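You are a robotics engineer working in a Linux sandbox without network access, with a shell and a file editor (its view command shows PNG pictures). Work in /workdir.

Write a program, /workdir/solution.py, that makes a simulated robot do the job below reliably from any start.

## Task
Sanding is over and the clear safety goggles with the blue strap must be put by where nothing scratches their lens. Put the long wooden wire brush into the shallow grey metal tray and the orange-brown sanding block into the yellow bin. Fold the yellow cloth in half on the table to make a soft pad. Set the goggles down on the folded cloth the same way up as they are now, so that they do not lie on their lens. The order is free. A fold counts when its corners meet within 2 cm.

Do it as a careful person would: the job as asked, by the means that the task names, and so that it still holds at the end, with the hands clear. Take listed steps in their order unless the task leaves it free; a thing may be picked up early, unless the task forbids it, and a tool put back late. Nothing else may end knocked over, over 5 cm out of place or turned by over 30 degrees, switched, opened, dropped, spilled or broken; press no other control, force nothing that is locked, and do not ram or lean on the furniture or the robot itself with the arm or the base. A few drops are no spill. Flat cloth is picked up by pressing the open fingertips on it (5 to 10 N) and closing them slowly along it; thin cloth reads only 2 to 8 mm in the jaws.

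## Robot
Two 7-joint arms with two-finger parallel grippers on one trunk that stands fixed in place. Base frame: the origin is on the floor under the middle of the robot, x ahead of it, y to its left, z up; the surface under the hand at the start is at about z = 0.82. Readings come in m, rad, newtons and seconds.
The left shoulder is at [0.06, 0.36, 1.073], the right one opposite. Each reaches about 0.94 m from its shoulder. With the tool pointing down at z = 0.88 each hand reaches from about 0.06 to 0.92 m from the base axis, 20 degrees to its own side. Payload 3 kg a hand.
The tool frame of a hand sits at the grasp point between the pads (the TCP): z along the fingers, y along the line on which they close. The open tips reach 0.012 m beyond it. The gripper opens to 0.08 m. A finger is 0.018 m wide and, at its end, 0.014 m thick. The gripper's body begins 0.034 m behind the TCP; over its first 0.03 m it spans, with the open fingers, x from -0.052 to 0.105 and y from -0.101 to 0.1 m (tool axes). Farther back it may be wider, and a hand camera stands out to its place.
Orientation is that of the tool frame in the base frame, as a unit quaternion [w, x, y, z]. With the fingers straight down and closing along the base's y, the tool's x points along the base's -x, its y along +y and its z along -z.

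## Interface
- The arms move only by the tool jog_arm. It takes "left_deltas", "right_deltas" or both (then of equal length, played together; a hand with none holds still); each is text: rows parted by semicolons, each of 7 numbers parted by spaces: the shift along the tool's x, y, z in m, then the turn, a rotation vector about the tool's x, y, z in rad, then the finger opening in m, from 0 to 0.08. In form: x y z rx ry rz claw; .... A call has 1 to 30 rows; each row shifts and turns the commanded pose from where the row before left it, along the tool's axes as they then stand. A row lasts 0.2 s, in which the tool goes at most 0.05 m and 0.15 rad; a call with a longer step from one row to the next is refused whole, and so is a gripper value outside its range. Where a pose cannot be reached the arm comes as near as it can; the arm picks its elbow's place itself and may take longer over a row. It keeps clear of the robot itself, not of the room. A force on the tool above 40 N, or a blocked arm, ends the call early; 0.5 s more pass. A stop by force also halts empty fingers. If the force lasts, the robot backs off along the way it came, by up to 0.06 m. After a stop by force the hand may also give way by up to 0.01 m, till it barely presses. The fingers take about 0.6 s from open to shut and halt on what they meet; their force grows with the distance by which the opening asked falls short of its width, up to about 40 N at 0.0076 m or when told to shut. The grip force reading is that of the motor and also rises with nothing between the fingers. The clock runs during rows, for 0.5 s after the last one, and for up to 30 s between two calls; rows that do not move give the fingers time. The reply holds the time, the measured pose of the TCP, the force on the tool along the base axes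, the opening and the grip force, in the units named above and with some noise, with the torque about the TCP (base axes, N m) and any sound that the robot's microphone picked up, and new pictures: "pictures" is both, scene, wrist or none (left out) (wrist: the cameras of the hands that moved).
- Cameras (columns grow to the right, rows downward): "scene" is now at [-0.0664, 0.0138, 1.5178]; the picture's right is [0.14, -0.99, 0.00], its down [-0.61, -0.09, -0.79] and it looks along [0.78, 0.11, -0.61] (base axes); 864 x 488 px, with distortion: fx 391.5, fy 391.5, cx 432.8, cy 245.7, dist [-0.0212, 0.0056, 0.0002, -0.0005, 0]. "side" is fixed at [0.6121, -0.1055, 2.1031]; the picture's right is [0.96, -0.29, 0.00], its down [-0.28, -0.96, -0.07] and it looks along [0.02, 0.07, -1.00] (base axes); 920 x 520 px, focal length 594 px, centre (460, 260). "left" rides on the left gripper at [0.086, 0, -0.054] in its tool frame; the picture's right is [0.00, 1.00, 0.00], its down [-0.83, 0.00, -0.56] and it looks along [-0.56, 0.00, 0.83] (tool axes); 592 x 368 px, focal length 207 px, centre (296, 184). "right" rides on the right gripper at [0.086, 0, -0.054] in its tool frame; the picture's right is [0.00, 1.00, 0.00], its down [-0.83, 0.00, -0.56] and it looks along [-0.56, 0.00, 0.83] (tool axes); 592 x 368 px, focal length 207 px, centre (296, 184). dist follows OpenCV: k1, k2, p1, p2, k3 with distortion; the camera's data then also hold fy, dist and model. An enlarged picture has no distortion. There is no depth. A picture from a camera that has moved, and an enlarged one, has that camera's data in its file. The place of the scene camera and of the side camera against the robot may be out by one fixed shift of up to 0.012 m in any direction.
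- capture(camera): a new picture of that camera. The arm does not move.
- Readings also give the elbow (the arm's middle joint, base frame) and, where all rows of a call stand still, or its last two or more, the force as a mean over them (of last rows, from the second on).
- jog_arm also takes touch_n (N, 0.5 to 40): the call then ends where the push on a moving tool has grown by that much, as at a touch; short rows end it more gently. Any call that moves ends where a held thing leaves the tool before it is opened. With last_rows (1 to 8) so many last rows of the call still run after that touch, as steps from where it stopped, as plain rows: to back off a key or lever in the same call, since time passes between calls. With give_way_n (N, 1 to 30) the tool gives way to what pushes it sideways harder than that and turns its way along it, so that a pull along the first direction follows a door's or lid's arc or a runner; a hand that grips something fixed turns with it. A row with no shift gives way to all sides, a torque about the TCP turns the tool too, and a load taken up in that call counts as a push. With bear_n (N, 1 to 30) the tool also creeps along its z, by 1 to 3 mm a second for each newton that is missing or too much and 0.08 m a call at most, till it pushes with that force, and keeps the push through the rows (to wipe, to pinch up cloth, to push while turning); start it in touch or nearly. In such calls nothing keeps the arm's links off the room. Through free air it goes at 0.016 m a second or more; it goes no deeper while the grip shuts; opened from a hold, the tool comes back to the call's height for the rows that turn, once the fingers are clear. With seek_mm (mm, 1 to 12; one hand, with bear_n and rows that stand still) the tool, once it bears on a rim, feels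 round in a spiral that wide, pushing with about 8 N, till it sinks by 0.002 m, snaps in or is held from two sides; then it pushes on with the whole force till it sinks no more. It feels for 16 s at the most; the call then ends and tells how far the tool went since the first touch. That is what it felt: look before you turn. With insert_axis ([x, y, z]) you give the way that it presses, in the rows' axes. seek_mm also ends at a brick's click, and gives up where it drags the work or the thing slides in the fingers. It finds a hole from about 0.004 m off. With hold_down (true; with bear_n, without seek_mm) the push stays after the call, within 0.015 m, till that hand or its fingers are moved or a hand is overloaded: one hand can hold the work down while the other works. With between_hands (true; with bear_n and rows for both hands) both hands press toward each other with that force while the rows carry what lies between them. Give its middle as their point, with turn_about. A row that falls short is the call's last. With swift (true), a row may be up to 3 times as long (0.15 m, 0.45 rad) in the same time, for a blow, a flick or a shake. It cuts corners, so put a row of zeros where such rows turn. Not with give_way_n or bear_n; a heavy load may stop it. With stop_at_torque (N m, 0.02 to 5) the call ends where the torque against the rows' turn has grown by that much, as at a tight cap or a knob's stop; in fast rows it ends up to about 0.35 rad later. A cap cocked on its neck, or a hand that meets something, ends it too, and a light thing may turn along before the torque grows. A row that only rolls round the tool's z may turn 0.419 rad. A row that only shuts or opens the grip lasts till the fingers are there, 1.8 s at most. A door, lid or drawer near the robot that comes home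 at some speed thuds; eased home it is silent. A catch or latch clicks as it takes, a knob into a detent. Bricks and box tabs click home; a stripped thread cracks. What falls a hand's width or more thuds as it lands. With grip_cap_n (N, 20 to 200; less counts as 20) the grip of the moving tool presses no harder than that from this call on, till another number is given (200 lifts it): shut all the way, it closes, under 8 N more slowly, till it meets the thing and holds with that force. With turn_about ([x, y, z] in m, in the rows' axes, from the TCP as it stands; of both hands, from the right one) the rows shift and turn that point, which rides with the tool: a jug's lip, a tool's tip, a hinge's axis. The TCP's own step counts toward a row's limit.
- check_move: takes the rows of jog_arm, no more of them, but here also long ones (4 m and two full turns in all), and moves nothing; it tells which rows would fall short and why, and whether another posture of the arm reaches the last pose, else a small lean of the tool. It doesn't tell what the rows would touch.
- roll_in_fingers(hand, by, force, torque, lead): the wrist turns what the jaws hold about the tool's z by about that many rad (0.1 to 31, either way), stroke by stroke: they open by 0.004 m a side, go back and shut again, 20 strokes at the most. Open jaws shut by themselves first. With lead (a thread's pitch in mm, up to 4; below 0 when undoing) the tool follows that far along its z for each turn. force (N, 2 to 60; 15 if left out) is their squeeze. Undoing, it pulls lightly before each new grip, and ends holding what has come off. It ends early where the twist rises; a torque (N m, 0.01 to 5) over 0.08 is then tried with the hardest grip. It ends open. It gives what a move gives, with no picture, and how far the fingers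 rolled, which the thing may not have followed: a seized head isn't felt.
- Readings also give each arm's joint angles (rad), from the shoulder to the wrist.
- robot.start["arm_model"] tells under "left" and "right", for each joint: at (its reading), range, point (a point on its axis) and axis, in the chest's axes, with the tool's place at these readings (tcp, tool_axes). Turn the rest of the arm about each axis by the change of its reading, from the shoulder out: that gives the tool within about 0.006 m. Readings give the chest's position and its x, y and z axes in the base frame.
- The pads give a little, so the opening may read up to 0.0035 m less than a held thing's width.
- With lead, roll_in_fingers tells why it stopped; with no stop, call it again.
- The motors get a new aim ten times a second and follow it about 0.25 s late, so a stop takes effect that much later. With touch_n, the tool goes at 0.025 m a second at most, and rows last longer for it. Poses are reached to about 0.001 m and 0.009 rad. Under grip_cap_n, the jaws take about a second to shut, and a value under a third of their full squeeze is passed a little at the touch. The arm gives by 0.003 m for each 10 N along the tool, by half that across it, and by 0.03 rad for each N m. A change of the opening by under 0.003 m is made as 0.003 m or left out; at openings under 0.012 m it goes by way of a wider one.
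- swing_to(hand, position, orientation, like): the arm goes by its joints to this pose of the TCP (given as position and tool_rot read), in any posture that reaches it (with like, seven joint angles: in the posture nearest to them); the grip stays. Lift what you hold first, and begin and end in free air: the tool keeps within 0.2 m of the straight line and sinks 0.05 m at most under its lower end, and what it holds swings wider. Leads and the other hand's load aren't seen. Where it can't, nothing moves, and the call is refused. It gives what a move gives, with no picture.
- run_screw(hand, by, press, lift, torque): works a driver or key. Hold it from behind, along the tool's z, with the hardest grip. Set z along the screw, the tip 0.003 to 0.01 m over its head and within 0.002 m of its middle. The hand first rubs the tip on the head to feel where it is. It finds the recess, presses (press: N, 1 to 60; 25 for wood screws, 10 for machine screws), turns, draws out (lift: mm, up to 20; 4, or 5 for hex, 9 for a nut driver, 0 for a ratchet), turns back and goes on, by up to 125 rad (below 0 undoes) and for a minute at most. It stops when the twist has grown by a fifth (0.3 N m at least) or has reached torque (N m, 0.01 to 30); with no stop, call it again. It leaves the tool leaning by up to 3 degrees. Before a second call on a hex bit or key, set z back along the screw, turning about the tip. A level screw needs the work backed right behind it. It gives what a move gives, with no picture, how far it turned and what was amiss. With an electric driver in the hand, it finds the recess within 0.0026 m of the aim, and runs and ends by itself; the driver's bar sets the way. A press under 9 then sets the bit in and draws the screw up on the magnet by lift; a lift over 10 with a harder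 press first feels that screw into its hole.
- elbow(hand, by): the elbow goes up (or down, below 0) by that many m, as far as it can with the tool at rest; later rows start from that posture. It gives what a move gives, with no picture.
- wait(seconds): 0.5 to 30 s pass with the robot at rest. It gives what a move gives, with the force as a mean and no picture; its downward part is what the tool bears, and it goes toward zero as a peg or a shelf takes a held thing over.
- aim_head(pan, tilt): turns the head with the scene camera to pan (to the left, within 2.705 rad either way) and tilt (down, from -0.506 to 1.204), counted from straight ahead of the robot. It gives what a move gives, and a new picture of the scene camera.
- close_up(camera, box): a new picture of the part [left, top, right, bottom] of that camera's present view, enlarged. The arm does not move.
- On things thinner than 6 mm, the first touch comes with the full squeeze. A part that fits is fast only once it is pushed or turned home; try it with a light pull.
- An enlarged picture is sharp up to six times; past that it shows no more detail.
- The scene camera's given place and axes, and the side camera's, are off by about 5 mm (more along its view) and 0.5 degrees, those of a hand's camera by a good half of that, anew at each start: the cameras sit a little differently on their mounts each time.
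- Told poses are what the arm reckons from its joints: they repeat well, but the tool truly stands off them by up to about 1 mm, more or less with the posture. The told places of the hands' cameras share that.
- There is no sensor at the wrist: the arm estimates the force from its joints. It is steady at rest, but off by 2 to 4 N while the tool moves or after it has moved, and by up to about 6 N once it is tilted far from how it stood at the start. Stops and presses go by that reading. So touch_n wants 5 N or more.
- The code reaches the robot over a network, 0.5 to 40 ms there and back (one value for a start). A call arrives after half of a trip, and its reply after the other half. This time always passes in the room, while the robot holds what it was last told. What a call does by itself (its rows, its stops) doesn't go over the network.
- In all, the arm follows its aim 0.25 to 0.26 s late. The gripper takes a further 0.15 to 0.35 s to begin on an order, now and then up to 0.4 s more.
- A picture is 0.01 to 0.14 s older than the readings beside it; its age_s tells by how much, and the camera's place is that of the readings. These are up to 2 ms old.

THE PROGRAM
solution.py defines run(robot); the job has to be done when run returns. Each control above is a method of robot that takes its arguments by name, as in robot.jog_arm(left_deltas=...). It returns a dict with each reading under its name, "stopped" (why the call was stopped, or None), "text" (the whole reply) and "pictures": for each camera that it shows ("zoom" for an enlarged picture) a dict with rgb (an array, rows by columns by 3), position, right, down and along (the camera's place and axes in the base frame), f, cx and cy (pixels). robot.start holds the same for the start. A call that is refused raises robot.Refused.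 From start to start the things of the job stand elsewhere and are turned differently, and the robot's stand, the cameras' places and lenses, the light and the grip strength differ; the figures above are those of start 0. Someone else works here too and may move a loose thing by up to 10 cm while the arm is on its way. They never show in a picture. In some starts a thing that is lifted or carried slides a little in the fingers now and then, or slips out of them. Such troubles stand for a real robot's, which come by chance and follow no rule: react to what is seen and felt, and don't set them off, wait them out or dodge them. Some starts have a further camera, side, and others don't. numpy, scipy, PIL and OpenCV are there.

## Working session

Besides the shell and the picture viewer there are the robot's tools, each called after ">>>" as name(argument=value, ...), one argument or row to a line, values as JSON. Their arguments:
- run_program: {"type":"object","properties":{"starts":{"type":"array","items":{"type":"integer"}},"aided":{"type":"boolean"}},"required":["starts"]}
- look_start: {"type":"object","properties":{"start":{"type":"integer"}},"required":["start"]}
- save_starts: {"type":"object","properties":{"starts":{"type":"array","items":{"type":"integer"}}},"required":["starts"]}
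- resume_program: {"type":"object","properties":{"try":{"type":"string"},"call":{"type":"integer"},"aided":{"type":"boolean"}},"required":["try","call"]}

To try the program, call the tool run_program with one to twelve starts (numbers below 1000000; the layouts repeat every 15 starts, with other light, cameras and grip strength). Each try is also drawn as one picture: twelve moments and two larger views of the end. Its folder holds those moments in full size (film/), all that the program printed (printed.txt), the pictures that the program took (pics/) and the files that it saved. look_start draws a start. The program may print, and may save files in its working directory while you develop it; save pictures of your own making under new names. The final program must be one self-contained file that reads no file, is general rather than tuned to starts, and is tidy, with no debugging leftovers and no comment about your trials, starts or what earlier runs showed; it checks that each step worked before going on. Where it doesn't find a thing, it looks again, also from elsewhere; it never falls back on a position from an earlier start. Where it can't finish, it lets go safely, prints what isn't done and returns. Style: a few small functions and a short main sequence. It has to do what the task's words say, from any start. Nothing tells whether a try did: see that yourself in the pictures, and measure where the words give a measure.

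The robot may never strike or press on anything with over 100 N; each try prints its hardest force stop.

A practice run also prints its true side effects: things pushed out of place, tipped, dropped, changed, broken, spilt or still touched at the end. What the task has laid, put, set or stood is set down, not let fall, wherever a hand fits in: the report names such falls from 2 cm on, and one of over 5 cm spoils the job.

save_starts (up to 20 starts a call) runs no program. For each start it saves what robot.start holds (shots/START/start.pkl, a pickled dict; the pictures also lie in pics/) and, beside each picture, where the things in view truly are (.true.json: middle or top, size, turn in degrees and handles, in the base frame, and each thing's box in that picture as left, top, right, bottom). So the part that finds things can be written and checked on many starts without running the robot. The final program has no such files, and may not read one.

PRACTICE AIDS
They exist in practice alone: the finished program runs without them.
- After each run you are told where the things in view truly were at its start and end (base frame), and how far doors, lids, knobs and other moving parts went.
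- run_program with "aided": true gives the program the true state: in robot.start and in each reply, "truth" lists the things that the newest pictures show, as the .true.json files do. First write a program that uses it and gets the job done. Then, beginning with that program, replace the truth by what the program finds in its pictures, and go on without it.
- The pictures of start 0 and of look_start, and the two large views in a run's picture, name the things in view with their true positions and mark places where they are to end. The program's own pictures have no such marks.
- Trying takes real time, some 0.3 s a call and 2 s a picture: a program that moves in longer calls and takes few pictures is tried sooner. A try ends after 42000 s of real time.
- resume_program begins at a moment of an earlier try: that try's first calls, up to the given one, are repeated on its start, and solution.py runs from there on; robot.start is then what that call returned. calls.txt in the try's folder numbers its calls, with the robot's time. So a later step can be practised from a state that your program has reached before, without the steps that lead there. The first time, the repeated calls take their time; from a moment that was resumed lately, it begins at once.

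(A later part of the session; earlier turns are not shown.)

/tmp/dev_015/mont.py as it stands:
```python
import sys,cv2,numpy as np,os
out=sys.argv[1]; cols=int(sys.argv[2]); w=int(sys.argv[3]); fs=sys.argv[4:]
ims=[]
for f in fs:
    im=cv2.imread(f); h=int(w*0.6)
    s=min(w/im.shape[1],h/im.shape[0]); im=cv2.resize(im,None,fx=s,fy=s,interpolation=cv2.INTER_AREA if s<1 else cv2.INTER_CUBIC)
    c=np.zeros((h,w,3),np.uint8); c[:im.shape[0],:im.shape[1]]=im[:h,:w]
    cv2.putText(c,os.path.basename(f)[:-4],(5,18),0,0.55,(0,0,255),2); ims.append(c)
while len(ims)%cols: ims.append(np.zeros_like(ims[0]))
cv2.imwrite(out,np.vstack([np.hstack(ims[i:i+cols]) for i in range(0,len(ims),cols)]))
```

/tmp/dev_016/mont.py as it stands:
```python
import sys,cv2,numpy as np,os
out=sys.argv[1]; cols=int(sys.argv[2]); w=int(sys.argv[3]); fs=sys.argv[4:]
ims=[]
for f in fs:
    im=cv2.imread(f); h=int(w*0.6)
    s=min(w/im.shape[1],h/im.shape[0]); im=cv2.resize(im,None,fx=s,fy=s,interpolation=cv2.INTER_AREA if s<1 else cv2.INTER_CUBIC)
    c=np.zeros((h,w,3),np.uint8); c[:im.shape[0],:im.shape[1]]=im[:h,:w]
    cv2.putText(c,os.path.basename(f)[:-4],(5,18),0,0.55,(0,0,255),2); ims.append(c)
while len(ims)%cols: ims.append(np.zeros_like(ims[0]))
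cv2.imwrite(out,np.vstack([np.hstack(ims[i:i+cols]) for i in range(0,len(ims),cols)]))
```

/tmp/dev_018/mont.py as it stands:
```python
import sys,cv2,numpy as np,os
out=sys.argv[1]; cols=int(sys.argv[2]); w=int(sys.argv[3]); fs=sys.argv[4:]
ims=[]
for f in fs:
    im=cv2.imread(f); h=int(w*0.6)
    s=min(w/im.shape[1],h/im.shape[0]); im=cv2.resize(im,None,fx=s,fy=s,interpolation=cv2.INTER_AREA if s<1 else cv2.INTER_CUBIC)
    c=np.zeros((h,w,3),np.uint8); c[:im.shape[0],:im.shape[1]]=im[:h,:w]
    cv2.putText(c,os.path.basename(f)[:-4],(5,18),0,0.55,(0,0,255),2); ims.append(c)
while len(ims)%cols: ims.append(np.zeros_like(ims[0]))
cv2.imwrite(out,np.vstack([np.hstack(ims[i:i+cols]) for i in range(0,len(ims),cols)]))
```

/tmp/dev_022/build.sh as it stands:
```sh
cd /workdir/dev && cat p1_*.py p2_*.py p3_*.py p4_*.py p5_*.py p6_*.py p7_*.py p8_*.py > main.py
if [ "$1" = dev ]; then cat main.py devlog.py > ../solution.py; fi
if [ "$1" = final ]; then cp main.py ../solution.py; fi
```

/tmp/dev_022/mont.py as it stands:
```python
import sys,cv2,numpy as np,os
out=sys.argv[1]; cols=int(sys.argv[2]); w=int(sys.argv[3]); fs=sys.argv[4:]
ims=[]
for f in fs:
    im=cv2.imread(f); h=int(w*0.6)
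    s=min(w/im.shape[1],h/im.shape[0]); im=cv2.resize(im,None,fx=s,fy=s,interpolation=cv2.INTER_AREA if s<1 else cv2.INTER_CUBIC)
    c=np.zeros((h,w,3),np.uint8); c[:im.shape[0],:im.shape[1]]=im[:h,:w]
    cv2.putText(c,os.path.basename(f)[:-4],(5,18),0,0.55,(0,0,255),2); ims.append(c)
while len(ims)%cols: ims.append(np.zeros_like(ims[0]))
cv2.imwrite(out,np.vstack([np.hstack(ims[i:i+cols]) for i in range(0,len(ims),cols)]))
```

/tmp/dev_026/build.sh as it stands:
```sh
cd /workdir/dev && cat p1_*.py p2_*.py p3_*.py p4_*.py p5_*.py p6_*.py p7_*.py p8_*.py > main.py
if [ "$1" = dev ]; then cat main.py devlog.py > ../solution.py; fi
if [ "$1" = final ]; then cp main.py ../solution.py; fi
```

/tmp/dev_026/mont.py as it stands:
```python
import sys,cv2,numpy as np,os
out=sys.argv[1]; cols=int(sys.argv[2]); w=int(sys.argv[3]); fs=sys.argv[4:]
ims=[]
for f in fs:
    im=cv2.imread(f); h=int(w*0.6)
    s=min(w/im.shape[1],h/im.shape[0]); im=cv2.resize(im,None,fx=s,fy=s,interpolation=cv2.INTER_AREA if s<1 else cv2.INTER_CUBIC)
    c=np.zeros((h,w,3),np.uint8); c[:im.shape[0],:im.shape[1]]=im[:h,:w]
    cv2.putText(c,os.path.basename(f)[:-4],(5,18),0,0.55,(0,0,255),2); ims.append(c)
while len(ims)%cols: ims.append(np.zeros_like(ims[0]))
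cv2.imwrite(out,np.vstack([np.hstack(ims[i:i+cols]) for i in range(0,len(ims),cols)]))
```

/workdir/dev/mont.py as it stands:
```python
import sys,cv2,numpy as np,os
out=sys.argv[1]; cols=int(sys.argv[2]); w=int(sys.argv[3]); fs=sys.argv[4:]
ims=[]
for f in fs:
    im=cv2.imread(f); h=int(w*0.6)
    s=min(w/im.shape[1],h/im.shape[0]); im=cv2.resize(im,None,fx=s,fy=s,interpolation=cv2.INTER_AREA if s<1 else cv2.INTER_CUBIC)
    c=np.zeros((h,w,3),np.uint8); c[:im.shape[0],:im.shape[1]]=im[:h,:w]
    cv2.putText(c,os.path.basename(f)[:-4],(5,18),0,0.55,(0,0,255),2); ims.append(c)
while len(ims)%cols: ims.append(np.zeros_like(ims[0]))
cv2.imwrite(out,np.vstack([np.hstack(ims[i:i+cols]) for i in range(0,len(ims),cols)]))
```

View /tmp/end026_0.png

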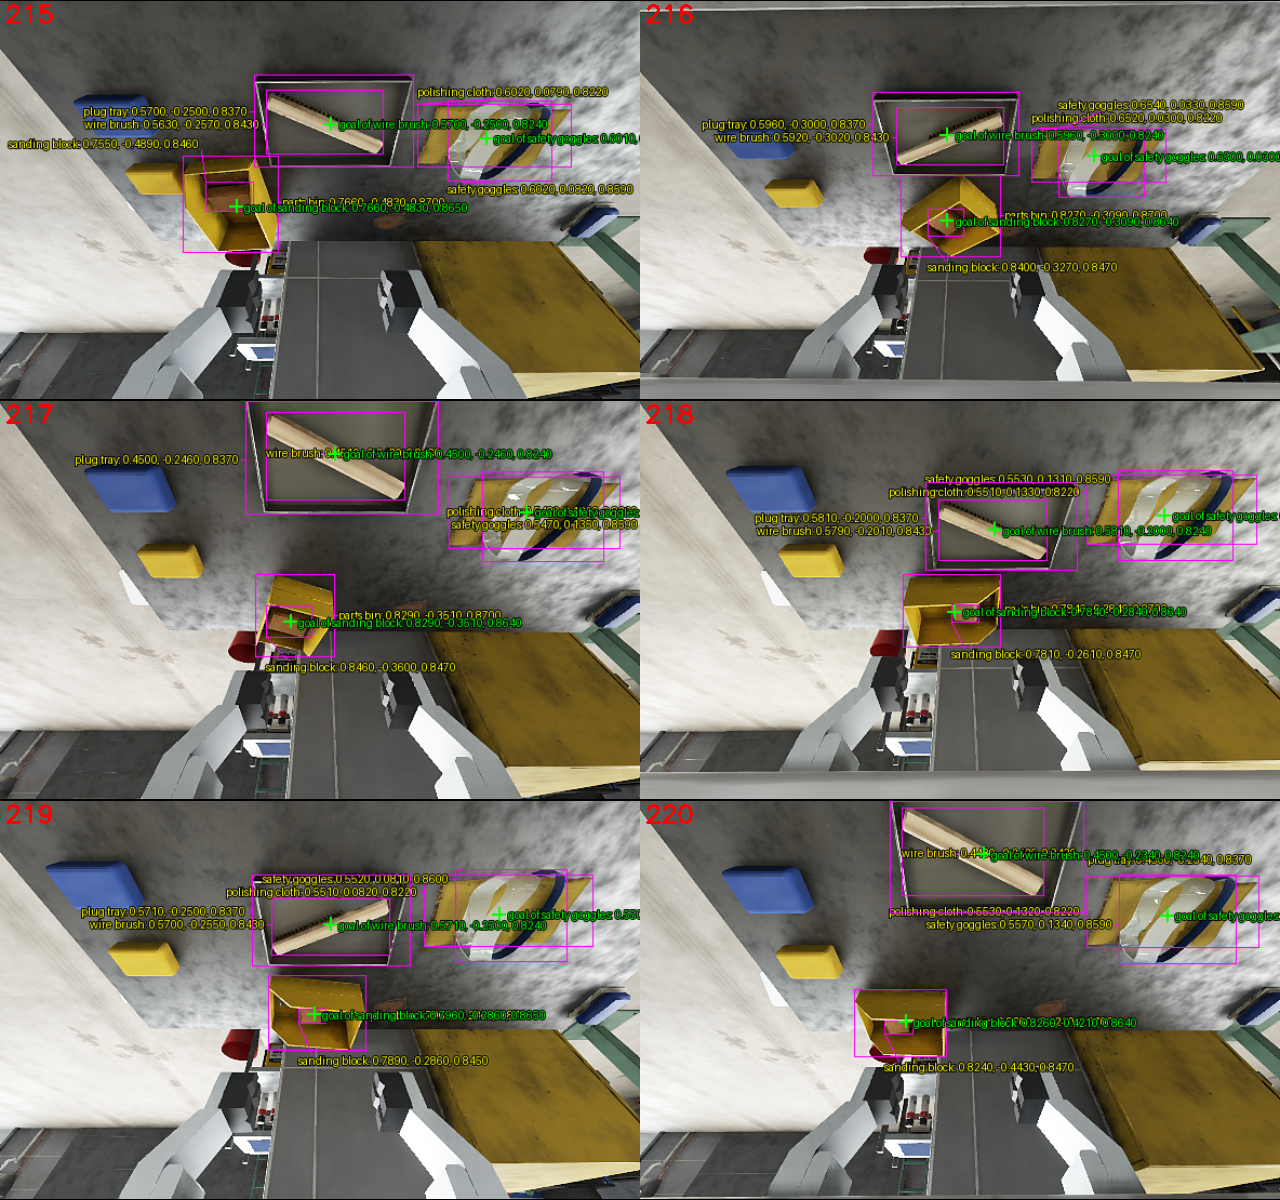

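View /tmp/end026_1.png

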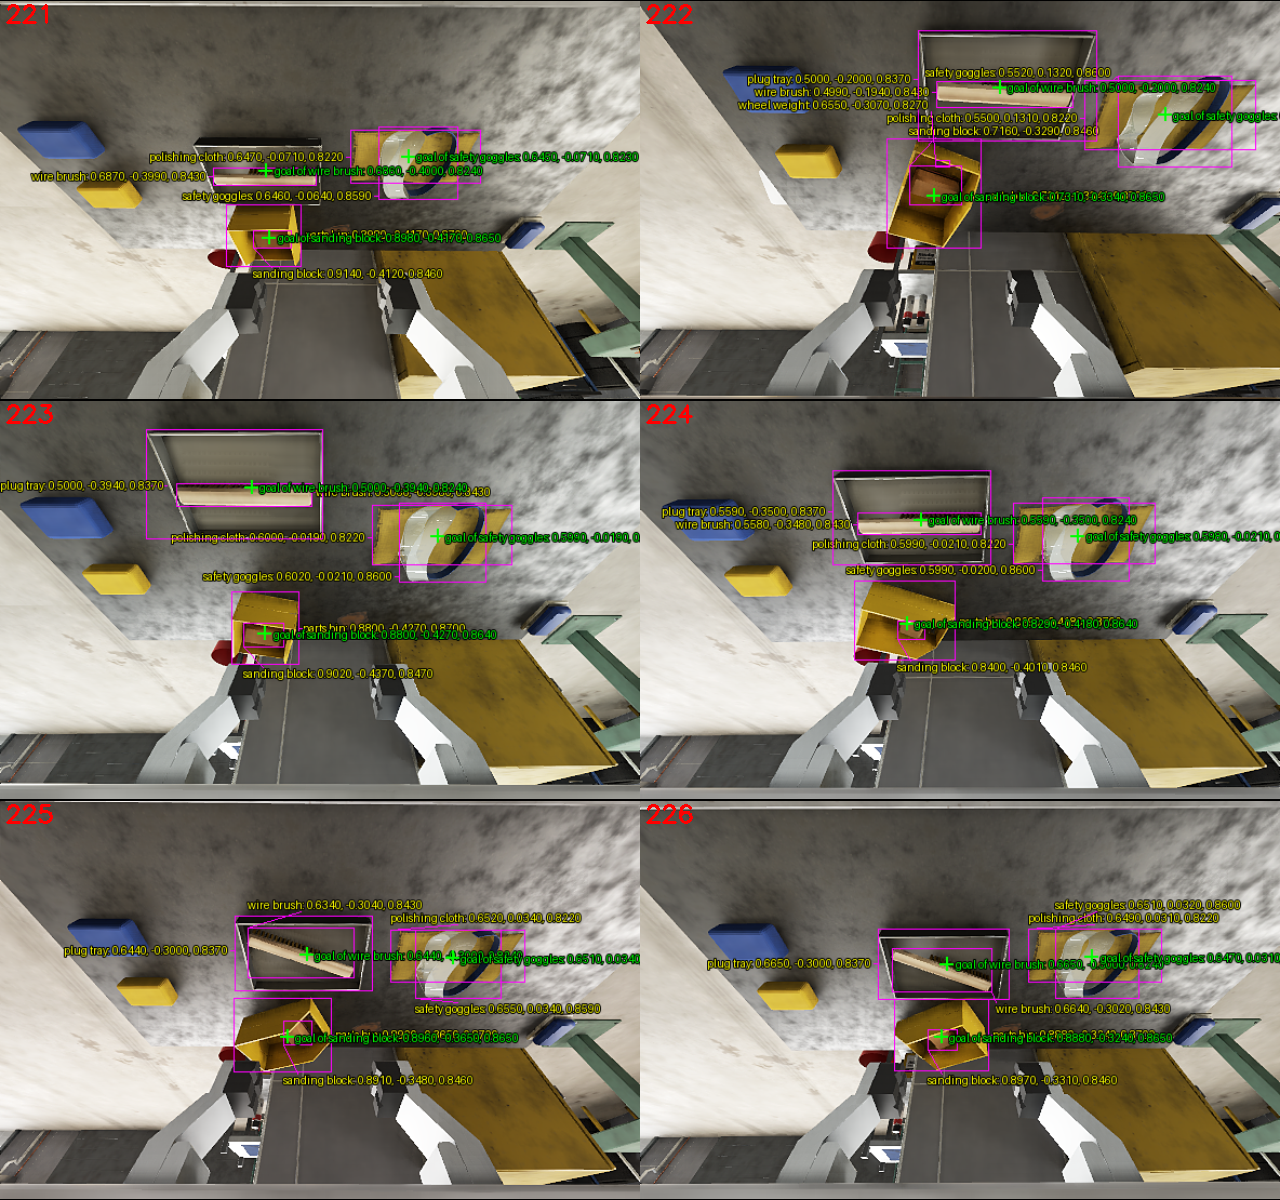

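```bash
cd /workdir; ls runs/026_start225/pics | grep png | head -30; python3 - <<'EOF'
import cv2,numpy as np,glob
fs=sorted(glob.glob('runs/026_start225/film/*.png'))[:8]
print(cv2.imread(fs[0]).shape)
ims=[]
for f in fs:
    im=cv2.imread(f); h,w=im.shape[:2]
    c=cv2.resize(im[int(h*.22):int(h*.72),int(w*.48):int(w*.88)],(480,340),interpolation=cv2.INTER_CUBIC)
    cv2.putText(c,f.split('/')[-1],(5,22),0,0.7,(0,0,255),2); ims.append(c)
ims.append(np.zeros_like(ims[0]))
cv2.imwrite('/tmp/f225.png',np.vstack([np.hstack(ims[i:i+3]) for i in range(0,9,3)]))
EOF
python3 dev/mont.py /tmp/p225.png 3 500 $(ls runs/026_start225/pics/*.png | head -16 | tail -12)
```

```text
000_left.png
000_right.png
000_scene.png
000_side.png
002_left.png
003_right.png
007_right.png
011_right.png
062_left.png
063_right.png
067_right.png
076_left.png
077_right.png
081_right.png
090_right.png
093_right.png
100_right.png
107_right.png
111_left.png
123_left.png
124_right.png
128_right.png
135_right.png
136_left.png
143_right.png
145_left.png
146_right.png
148_left.png
149_right.png
155_left.png
(400, 640, 3)
```

View /tmp/f225.png

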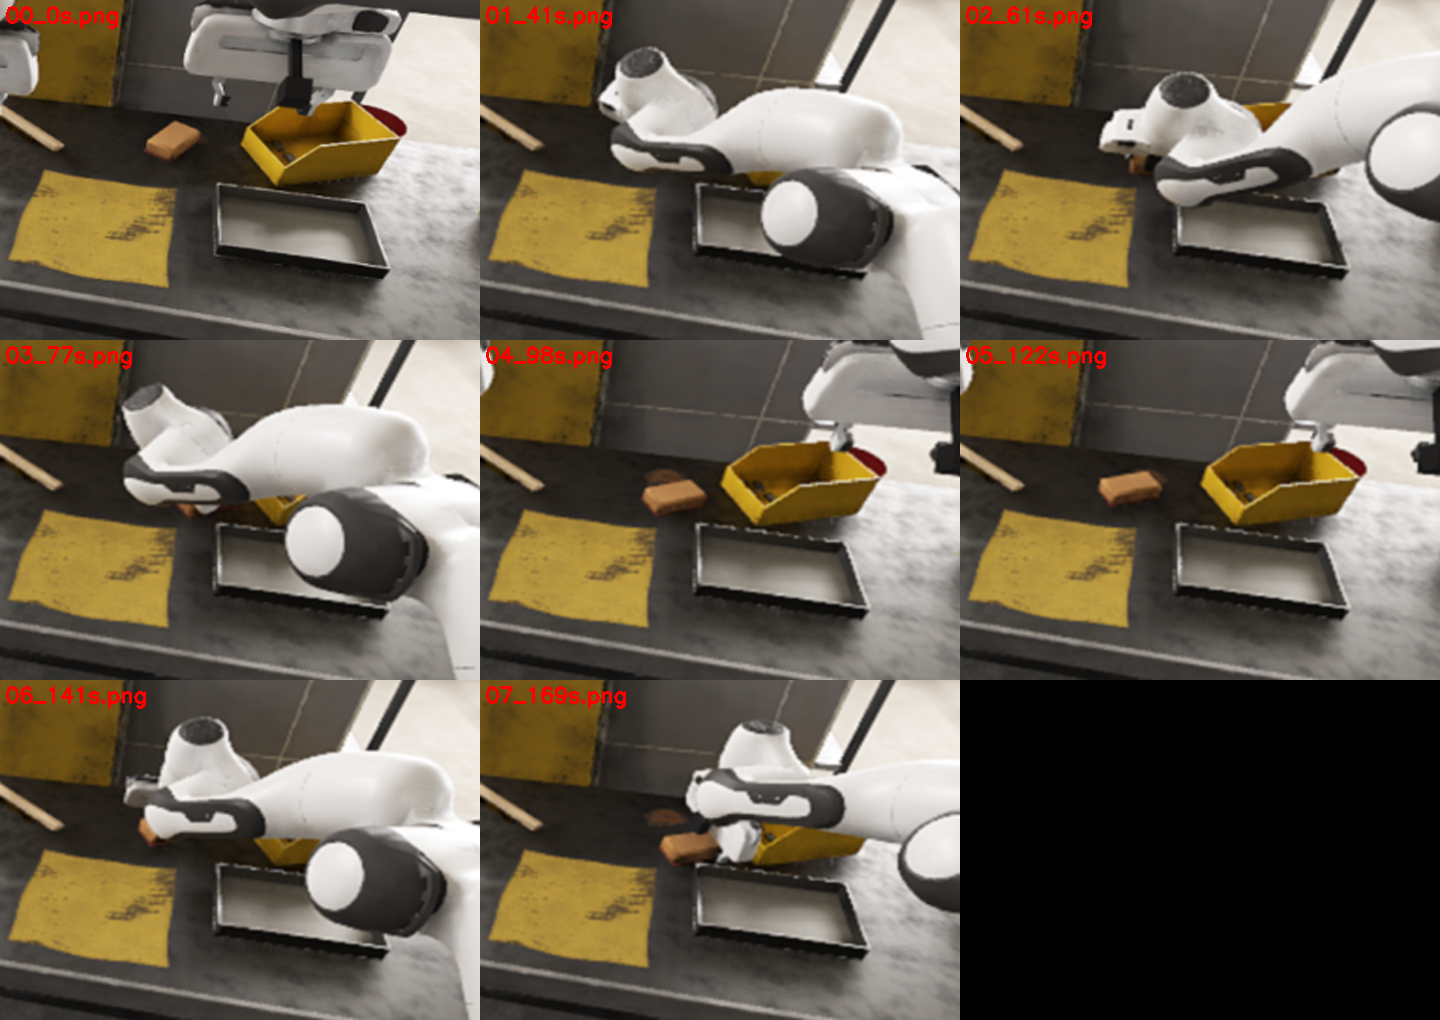

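View /tmp/p225.png

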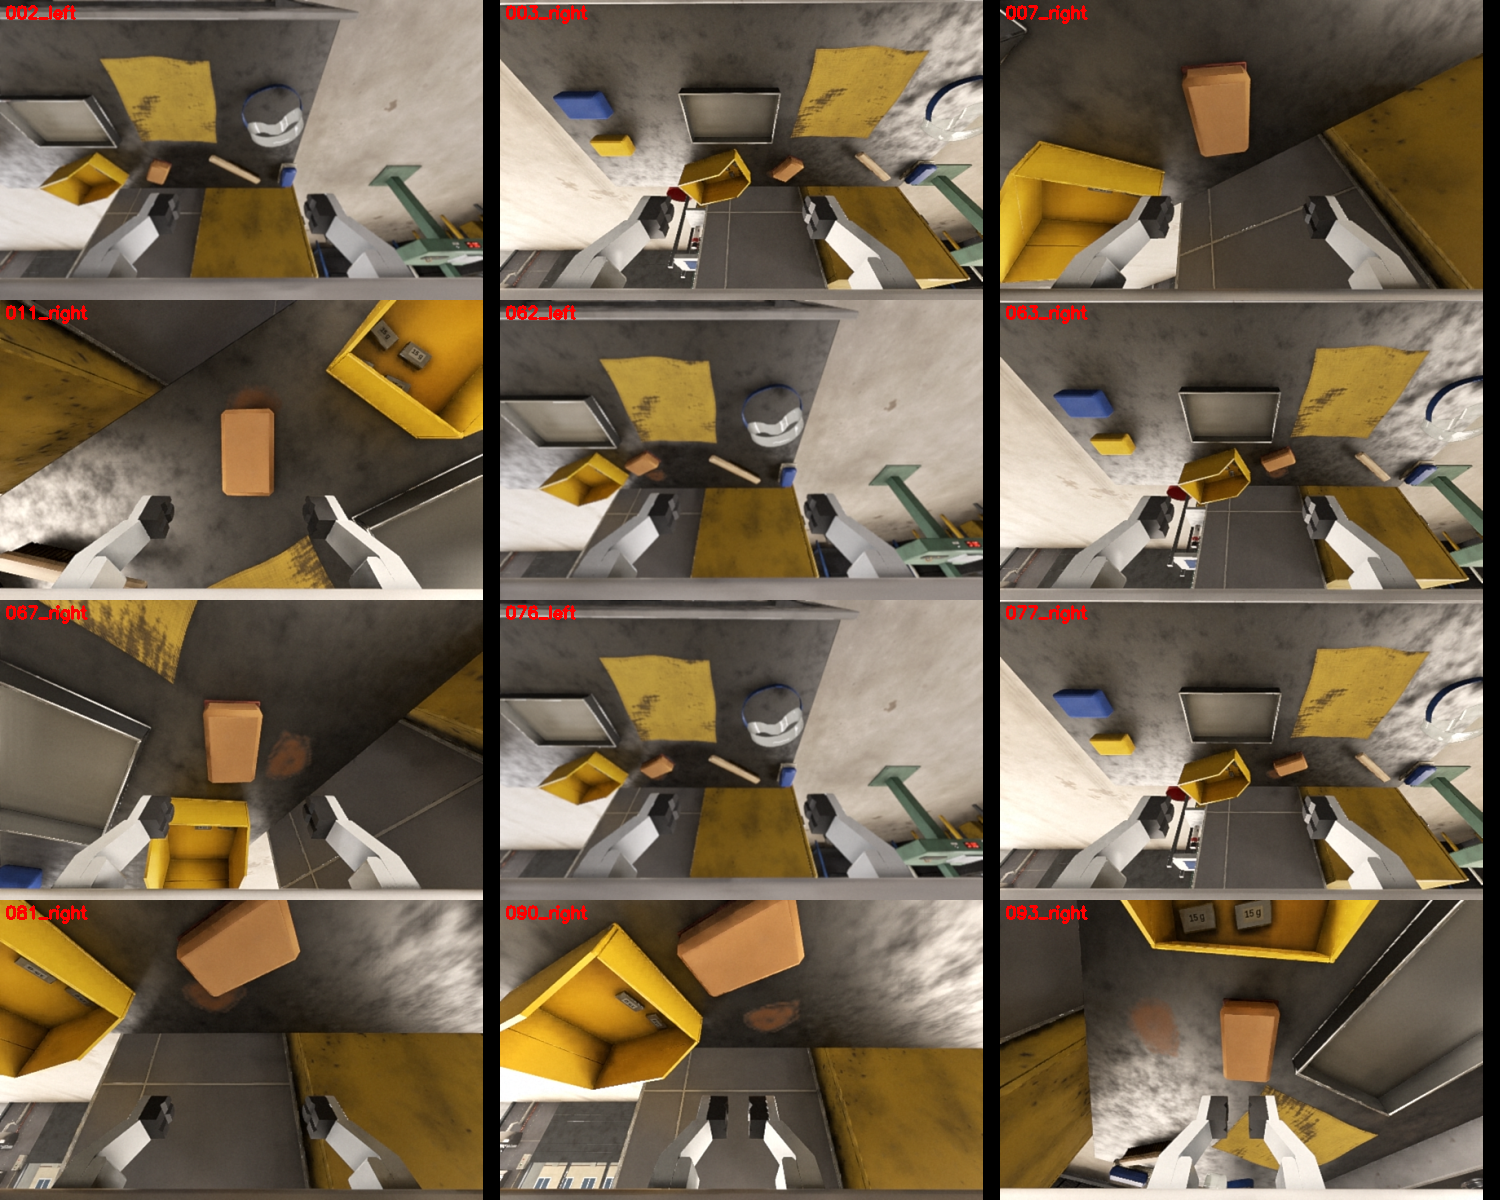

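```bash
cd /workdir; cat dev/devlog.py; cat dev/lg.sh; sh dev/build.sh dev
```

```text
# ---- development logging
import pickle, time as _time
_N={'brush':'wire brush','block':'sanding block','goggles':'safety goggles','tray':'plug tray','bin':'parts bin','cloth':'polishing cloth','pad':'polishing cloth'}
class _L: n=0; truth={}; f=None; t=0; views=[]; cur={}; bench=None
def _log(*a):
    print(f'[{_L.n:3d} {_L.t:5.1f}]',*a,file=_L.f,flush=True)
def _fp(p): return ' '.join(f'{v*1000:.0f}' for v in p[:3])+' ypr '+' '.join(f'{v:.0f}' for v in np.degrees(wrapped(p[[3,5,4]])))
class _Over(Exception): pass
BUDGET=230
class _Spy:
    def __init__(s,r):
        s._r=r; s.start=r.start; s.Refused=r.Refused; s._t(r.start)
    def _t(s,r):
        _L.cur={t['name']:t for t in r.get('truth') or []}; _L.t=r.get('t',_L.t); held=[_N[l.name] for l in _L.bench.held.values()] if _L.bench else []
        for k,t in _L.cur.items():
            o=_L.truth.get(k)
            if o and 'centre' in t and k not in held and k!='wheel weight' and k!='car sponge' and np.linalg.norm(np.subtract(t['centre'],o['centre']))>0.012: _log('  ** MOVED',k,o['centre'],'->',t['centre'],t.get('yaw'),t.get('tilt'))
        _L.truth.update(_L.cur)
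    def __getattr__(s,k):
        def call(**kw):
            if _L.n>BUDGET: raise _Over()
            r=getattr(s._r,k)(**kw); _L.n+=1; s._t(r)
            if k=='jog_arm':
                o=[]
                for h in HANDS:
                    if h+'_deltas' in kw:
                        w,x,y,z=r[h+'_tool_rot']; p=np.r_[r[h+'_position'],(Rotation.from_quat([x,y,z,w])*Rotation.from_matrix(DOWN)).as_euler('ZXY')]
                        o.append(f"{h[0]}x{kw[h+'_deltas'].count(';')+1} {_fp(p)} w{r[h+'_grip_width']*1000:.1f} F{np.round(r[h+'_ft_force']).astype(int).tolist()} j{np.round(r[h+'_joint angles'],1).tolist()}")
                extra=[l for l in r['text'].splitlines() if any(w in l.lower() for w in('sound','heard','short','thud'))]
                _log(' | '.join(o),{a:b for a,b in kw.items() if 'deltas' not in a} or '',(r['stopped'] or '')[:90],*extra)
            elif k!='capture': _log(k,kw if k!='check_move' else '',r.get('stopped') or '')
            return r
        return call
def _tp(name):
    t=_L.cur.get(_N[name])
    if not t: return None
    return np.array([*t['centre'][:2],np.radians(t.get('yaw',0))]),t
_locate=locate
def locate(view,shape,near,radius,*a,**k):
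    name=([n for n in SHAPES if SHAPES[n] is shape]+[n for n in TOPPLED if any(s is shape for s in TOPPLED[n])])[0]; R=_locate(view,shape,near,radius,*a,**k); fit,_,place,_=R; t=_tp(name); e=''
    if t: e=f"err {np.round((place-t[0])[:2]*1000)} {np.degrees(wrapped(place[2]-t[0][2],SHAPES[name].period)):.0f} tilt {t[1].get('tilt')} z {t[1].get('foot_top_z')}"
    if fit>0.35 and radius<0.2: _log(f'   fit {name if SHAPES[name] is shape else name.upper()+str(int(shape.solid is BLOCK))} {fit:.2f} {np.round(place[:2]*1000)} {np.degrees(wrapped(place[2])):.0f}',e)
    return R
_vi=View.__init__
def _vinit(s,p,g,h=()): _L.hiding=h; _vi(s,p,g,h)
View.__init__=_vinit
def _inhand(b,h):
    t=_L.cur.get(_N[b.held[h].name])
    if not t: return '?'
    p=b.arms.pose(h); return f"at {np.round((np.array(t['centre'])-p[:3])@axes_of(p*[1,1,1,1,0,0])*1000)} yaw {np.degrees(wrapped(np.radians(t['yaw'])-p[3],np.pi)):.0f} tilt {t['tilt']}"
_ld=lay_double
def lay_double(*a):
    _ld(*a); g=a[0].fold_gap; t=_L.cur.get('polishing cloth'); e=''
    if t: C=np.array(t['own_corners']); D=np.linalg.norm(C[:,None]-C[None],axis=2)+np.eye(4)*9; e=np.round(D.min(1)*1000)
    _log('   FOLDGAP',round(g*1000),'true',e); return g
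_cc=cloth_corners
def cloth_corners(v,p,side):
    c=_cc(v,p,side); t=_L.cur.get('polishing cloth')
    if t: C=np.array(t['own_corners'])[:,:2]; _log('   corners',np.round(c*1000).tolist(),'err',[np.round((x-C[np.argmin(np.linalg.norm(C-x,axis=1))])*1000).tolist() for x in c])
    return c
_view=Bench.view
def _v(self,hand):
    v=_view(self,hand); _L.bench=self; _log(' view',hand,*[f"HELD {l.name} {_inhand(self,h)}" for h,l in self.held.items()])
    _L.views.append(dict(n=_L.n,hand=hand,pose=self.arms.pose(hand),width=self.arms.width(hand),grey=self.grey[hand],hiding=_L.hiding,truth=_L.cur,places=dict(self.places),held={h:(l.name,l.parts) for h,l in self.held.items()}))
    pickle.dump(_L.views,open('views.pkl','wb'))
    return v
Bench.view=_v
def _wrap(name):
    f=globals()[name]
    def g(*a,**k):
        t0=_time.process_time()
        try: r=f(*a,**k)
        except Trouble as e: _log(name,'TROUBLE',e); raise
        if isinstance(r,Plan): _log(f'  {name} cost {r.cost:.1f} {r.grip.hand} s{r.grip.along*1000:.0f} {_fp(r.pose)} r{stretch(r.grip.hand,r.pose):.3f}','RELAY' if name=='plan_taking' and r.relay is not None else '',f'{_time.process_time()-t0:.1f}s')
        else: _log(name,'done',[x for x in a if isinstance(x,str)])
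        return r
    globals()[name]=g
for _k in ('plan_taking','plan_putting','take','put','let_go','put_away','fold','pinch','drag'):
    if _k in globals(): _wrap(_k)
_run=run
def run(robot):
    _L.f=open('log.txt','w')
    try: _run(_Spy(robot))
    except _Over: print('OVER BUDGET')
    print('calls',_L.n,'t',_L.t,'cpu',round(_time.process_time()))
# usage: lg.sh run [from] [to]  compact log
sed -E 's/ j\[[^]]*\]//g; s/the force on the tool changed.*/TOUCH/; s/ tilt (0|1|None) z .*//; s/\. / /g; s/\.\]/]/g; s/ +/ /g' /workdir/runs/$1*/log.txt | awk -v a=${2:-0} -v b=${3:-999} '{n=$0; sub(/^\[ */,"",n); n=n+0; if(n>=a&&n<=b)print}' | cut -c1-175
```

>>> run_program(
  starts=[225,15,30],
  aided=true,
)

```text
start 225: the program ran to its end; ended at 307 s after 134 calls; force stops 0; side effects: plug tray was pushed out of place; picture: runs/027_start225/film.png
truly, at the start (base frame, m): wire brush middle [0.852, 0.223, 0.839], turned 51.0 degrees; silver plug tray top [0.644, -0.3, 0.824], turned 90.0 degrees; sanding block middle [0.88, -0.091, 0.837], turned -30.0 degrees; parts bin middle [0.896, -0.365, 0.87], turned -157.0 degrees; polishing cloth middle [0.599, 0.031, 0.821], its own corners [[0.732, -0.105, 0.821], [0.736, 0.155, 0.821], [0.473, 0.162, 0.821], [0.469, -0.098, 0.821]], 100% lying open; body repair table top top [0.71, -0.2, 0.82], turned 90.0 degrees; safety goggles middle [0.609, 0.33, 0.857], turned 111.0 degrees; plug tray middle [0.644, -0.3, 0.837], turned 90.0 degrees
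truly, at the end (base frame, m): wire brush middle [0.522, -0.376, 0.843], turned -103.0 degrees; silver plug tray top [0.524, -0.381, 0.824], turned 100.0 degrees; sanding block middle [0.884, -0.362, 0.845], turned 24.0 degrees; parts bin middle [0.897, -0.366, 0.87], turned -158.0 degrees; polishing cloth middle [0.643, 0.022, 0.822], its own corners [[0.572, -0.106, 0.821], [0.595, 0.153, 0.821], [0.595, 0.155, 0.823], [0.575, -0.103, 0.823]], 54% lying open; body repair table top top [0.71, -0.2, 0.82], turned 90.0 degrees; safety goggles middle [0.646, 0.022, 0.859], turned -7.0 degrees; plug tray middle [0.524, -0.381, 0.837], turned 100.0 degrees
block: the jaws missed the block
block: it slipped out of the jaws
All done.
calls 134 t 301.7 cpu 56

start 15: the program ran to its end; ended at 267 s after 119 calls; force stops 0; side effects: none; picture: runs/027_start15/film.png
truly, at the start (base frame, m): wire brush middle [0.852, 0.223, 0.839], turned 51.0 degrees; silver plug tray top [0.644, -0.3, 0.824], turned 90.0 degrees; sanding block middle [0.88, -0.091, 0.837], turned -30.0 degrees; parts bin middle [0.896, -0.365, 0.87], turned -157.0 degrees; polishing cloth middle [0.599, 0.032, 0.821], its own corners [[0.732, -0.105, 0.821], [0.736, 0.156, 0.821], [0.473, 0.163, 0.821], [0.469, -0.098, 0.821]], 100% lying open; body repair table top top [0.71, -0.2, 0.82], turned 90.0 degrees; safety goggles middle [0.609, 0.33, 0.857], turned 111.0 degrees; plug tray middle [0.644, -0.3, 0.837], turned 90.0 degrees
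truly, at the end (base frame, m): wire brush middle [0.645, -0.3, 0.843], turned -90.0 degrees; silver plug tray top [0.644, -0.3, 0.824], turned 90.0 degrees; sanding block middle [0.887, -0.347, 0.847], turned 23.0 degrees; parts bin middle [0.896, -0.365, 0.87], turned -157.0 degrees; polishing cloth middle [0.658, 0.031, 0.822], its own corners [[0.602, -0.1, 0.821], [0.615, 0.159, 0.821], [0.583, 0.154, 0.821], [0.606, -0.105, 0.822]], 57% lying open; body repair table top top [0.71, -0.2, 0.82], turned 90.0 degrees; safety goggles middle [0.648, 0.036, 0.86], turned -4.0 degrees; plug tray middle [0.644, -0.3, 0.837], turned 90.0 degrees
truly, parts that move: diagnostic station print button slides from 0 (shut) to 5 (open) mm: -0 at the start, -0 to -0 on the way, -0 at the end
block: it slipped out of the jaws
block: it slipped out of the jaws
brush: it slipped out of the jaws
All done.
calls 119 t 263.2 cpu 50

start 30: the program ran to its end; ended at 467 s after 204 calls; force stops 0; side effects: plug tray was pushed out of place; picture: runs/027_start30/film.png
truly, at the start (base frame, m): wire brush middle [0.852, 0.223, 0.839], turned 51.0 degrees; silver plug tray top [0.644, -0.3, 0.824], turned 90.0 degrees; sanding block middle [0.88, -0.091, 0.837], turned -30.0 degrees; parts bin middle [0.896, -0.365, 0.87], turned -157.0 degrees; polishing cloth middle [0.599, 0.031, 0.821], its own corners [[0.732, -0.105, 0.821], [0.736, 0.155, 0.821], [0.473, 0.162, 0.821], [0.469, -0.098, 0.821]], 100% lying open; body repair table top top [0.71, -0.2, 0.82], turned 90.0 degrees; safety goggles middle [0.609, 0.33, 0.857], turned 111.0 degrees; plug tray middle [0.644, -0.3, 0.837], turned 90.0 degrees
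truly, at the end (base frame, m): wire brush middle [0.637, -0.302, 0.843], turned -92.0 degrees; silver plug tray top [0.573, -0.296, 0.824], turned 89.0 degrees; sanding block middle [0.883, -0.36, 0.846], turned 23.0 degrees; parts bin middle [0.896, -0.365, 0.87], turned -157.0 degrees; polishing cloth middle [0.65, 0.03, 0.822], its own corners [[0.591, -0.105, 0.821], [0.589, 0.155, 0.821], [0.589, 0.158, 0.823], [0.593, -0.1, 0.823]], 55% lying open; body repair table top top [0.71, -0.2, 0.82], turned 90.0 degrees; safety goggles middle [0.646, 0.028, 0.859], turned -3.0 degrees; plug tray middle [0.573, -0.296, 0.837], turned 89.0 degrees
block: it slipped out of the jaws
block: it slipped out of the jaws
goggles: it slipped out of the jaws
goggles: it slipped out of the jaws
goggles: it slipped out of the jaws
goggles: it slipped out of the jaws
All done.
calls 204 t 462.8 cpu 82
```

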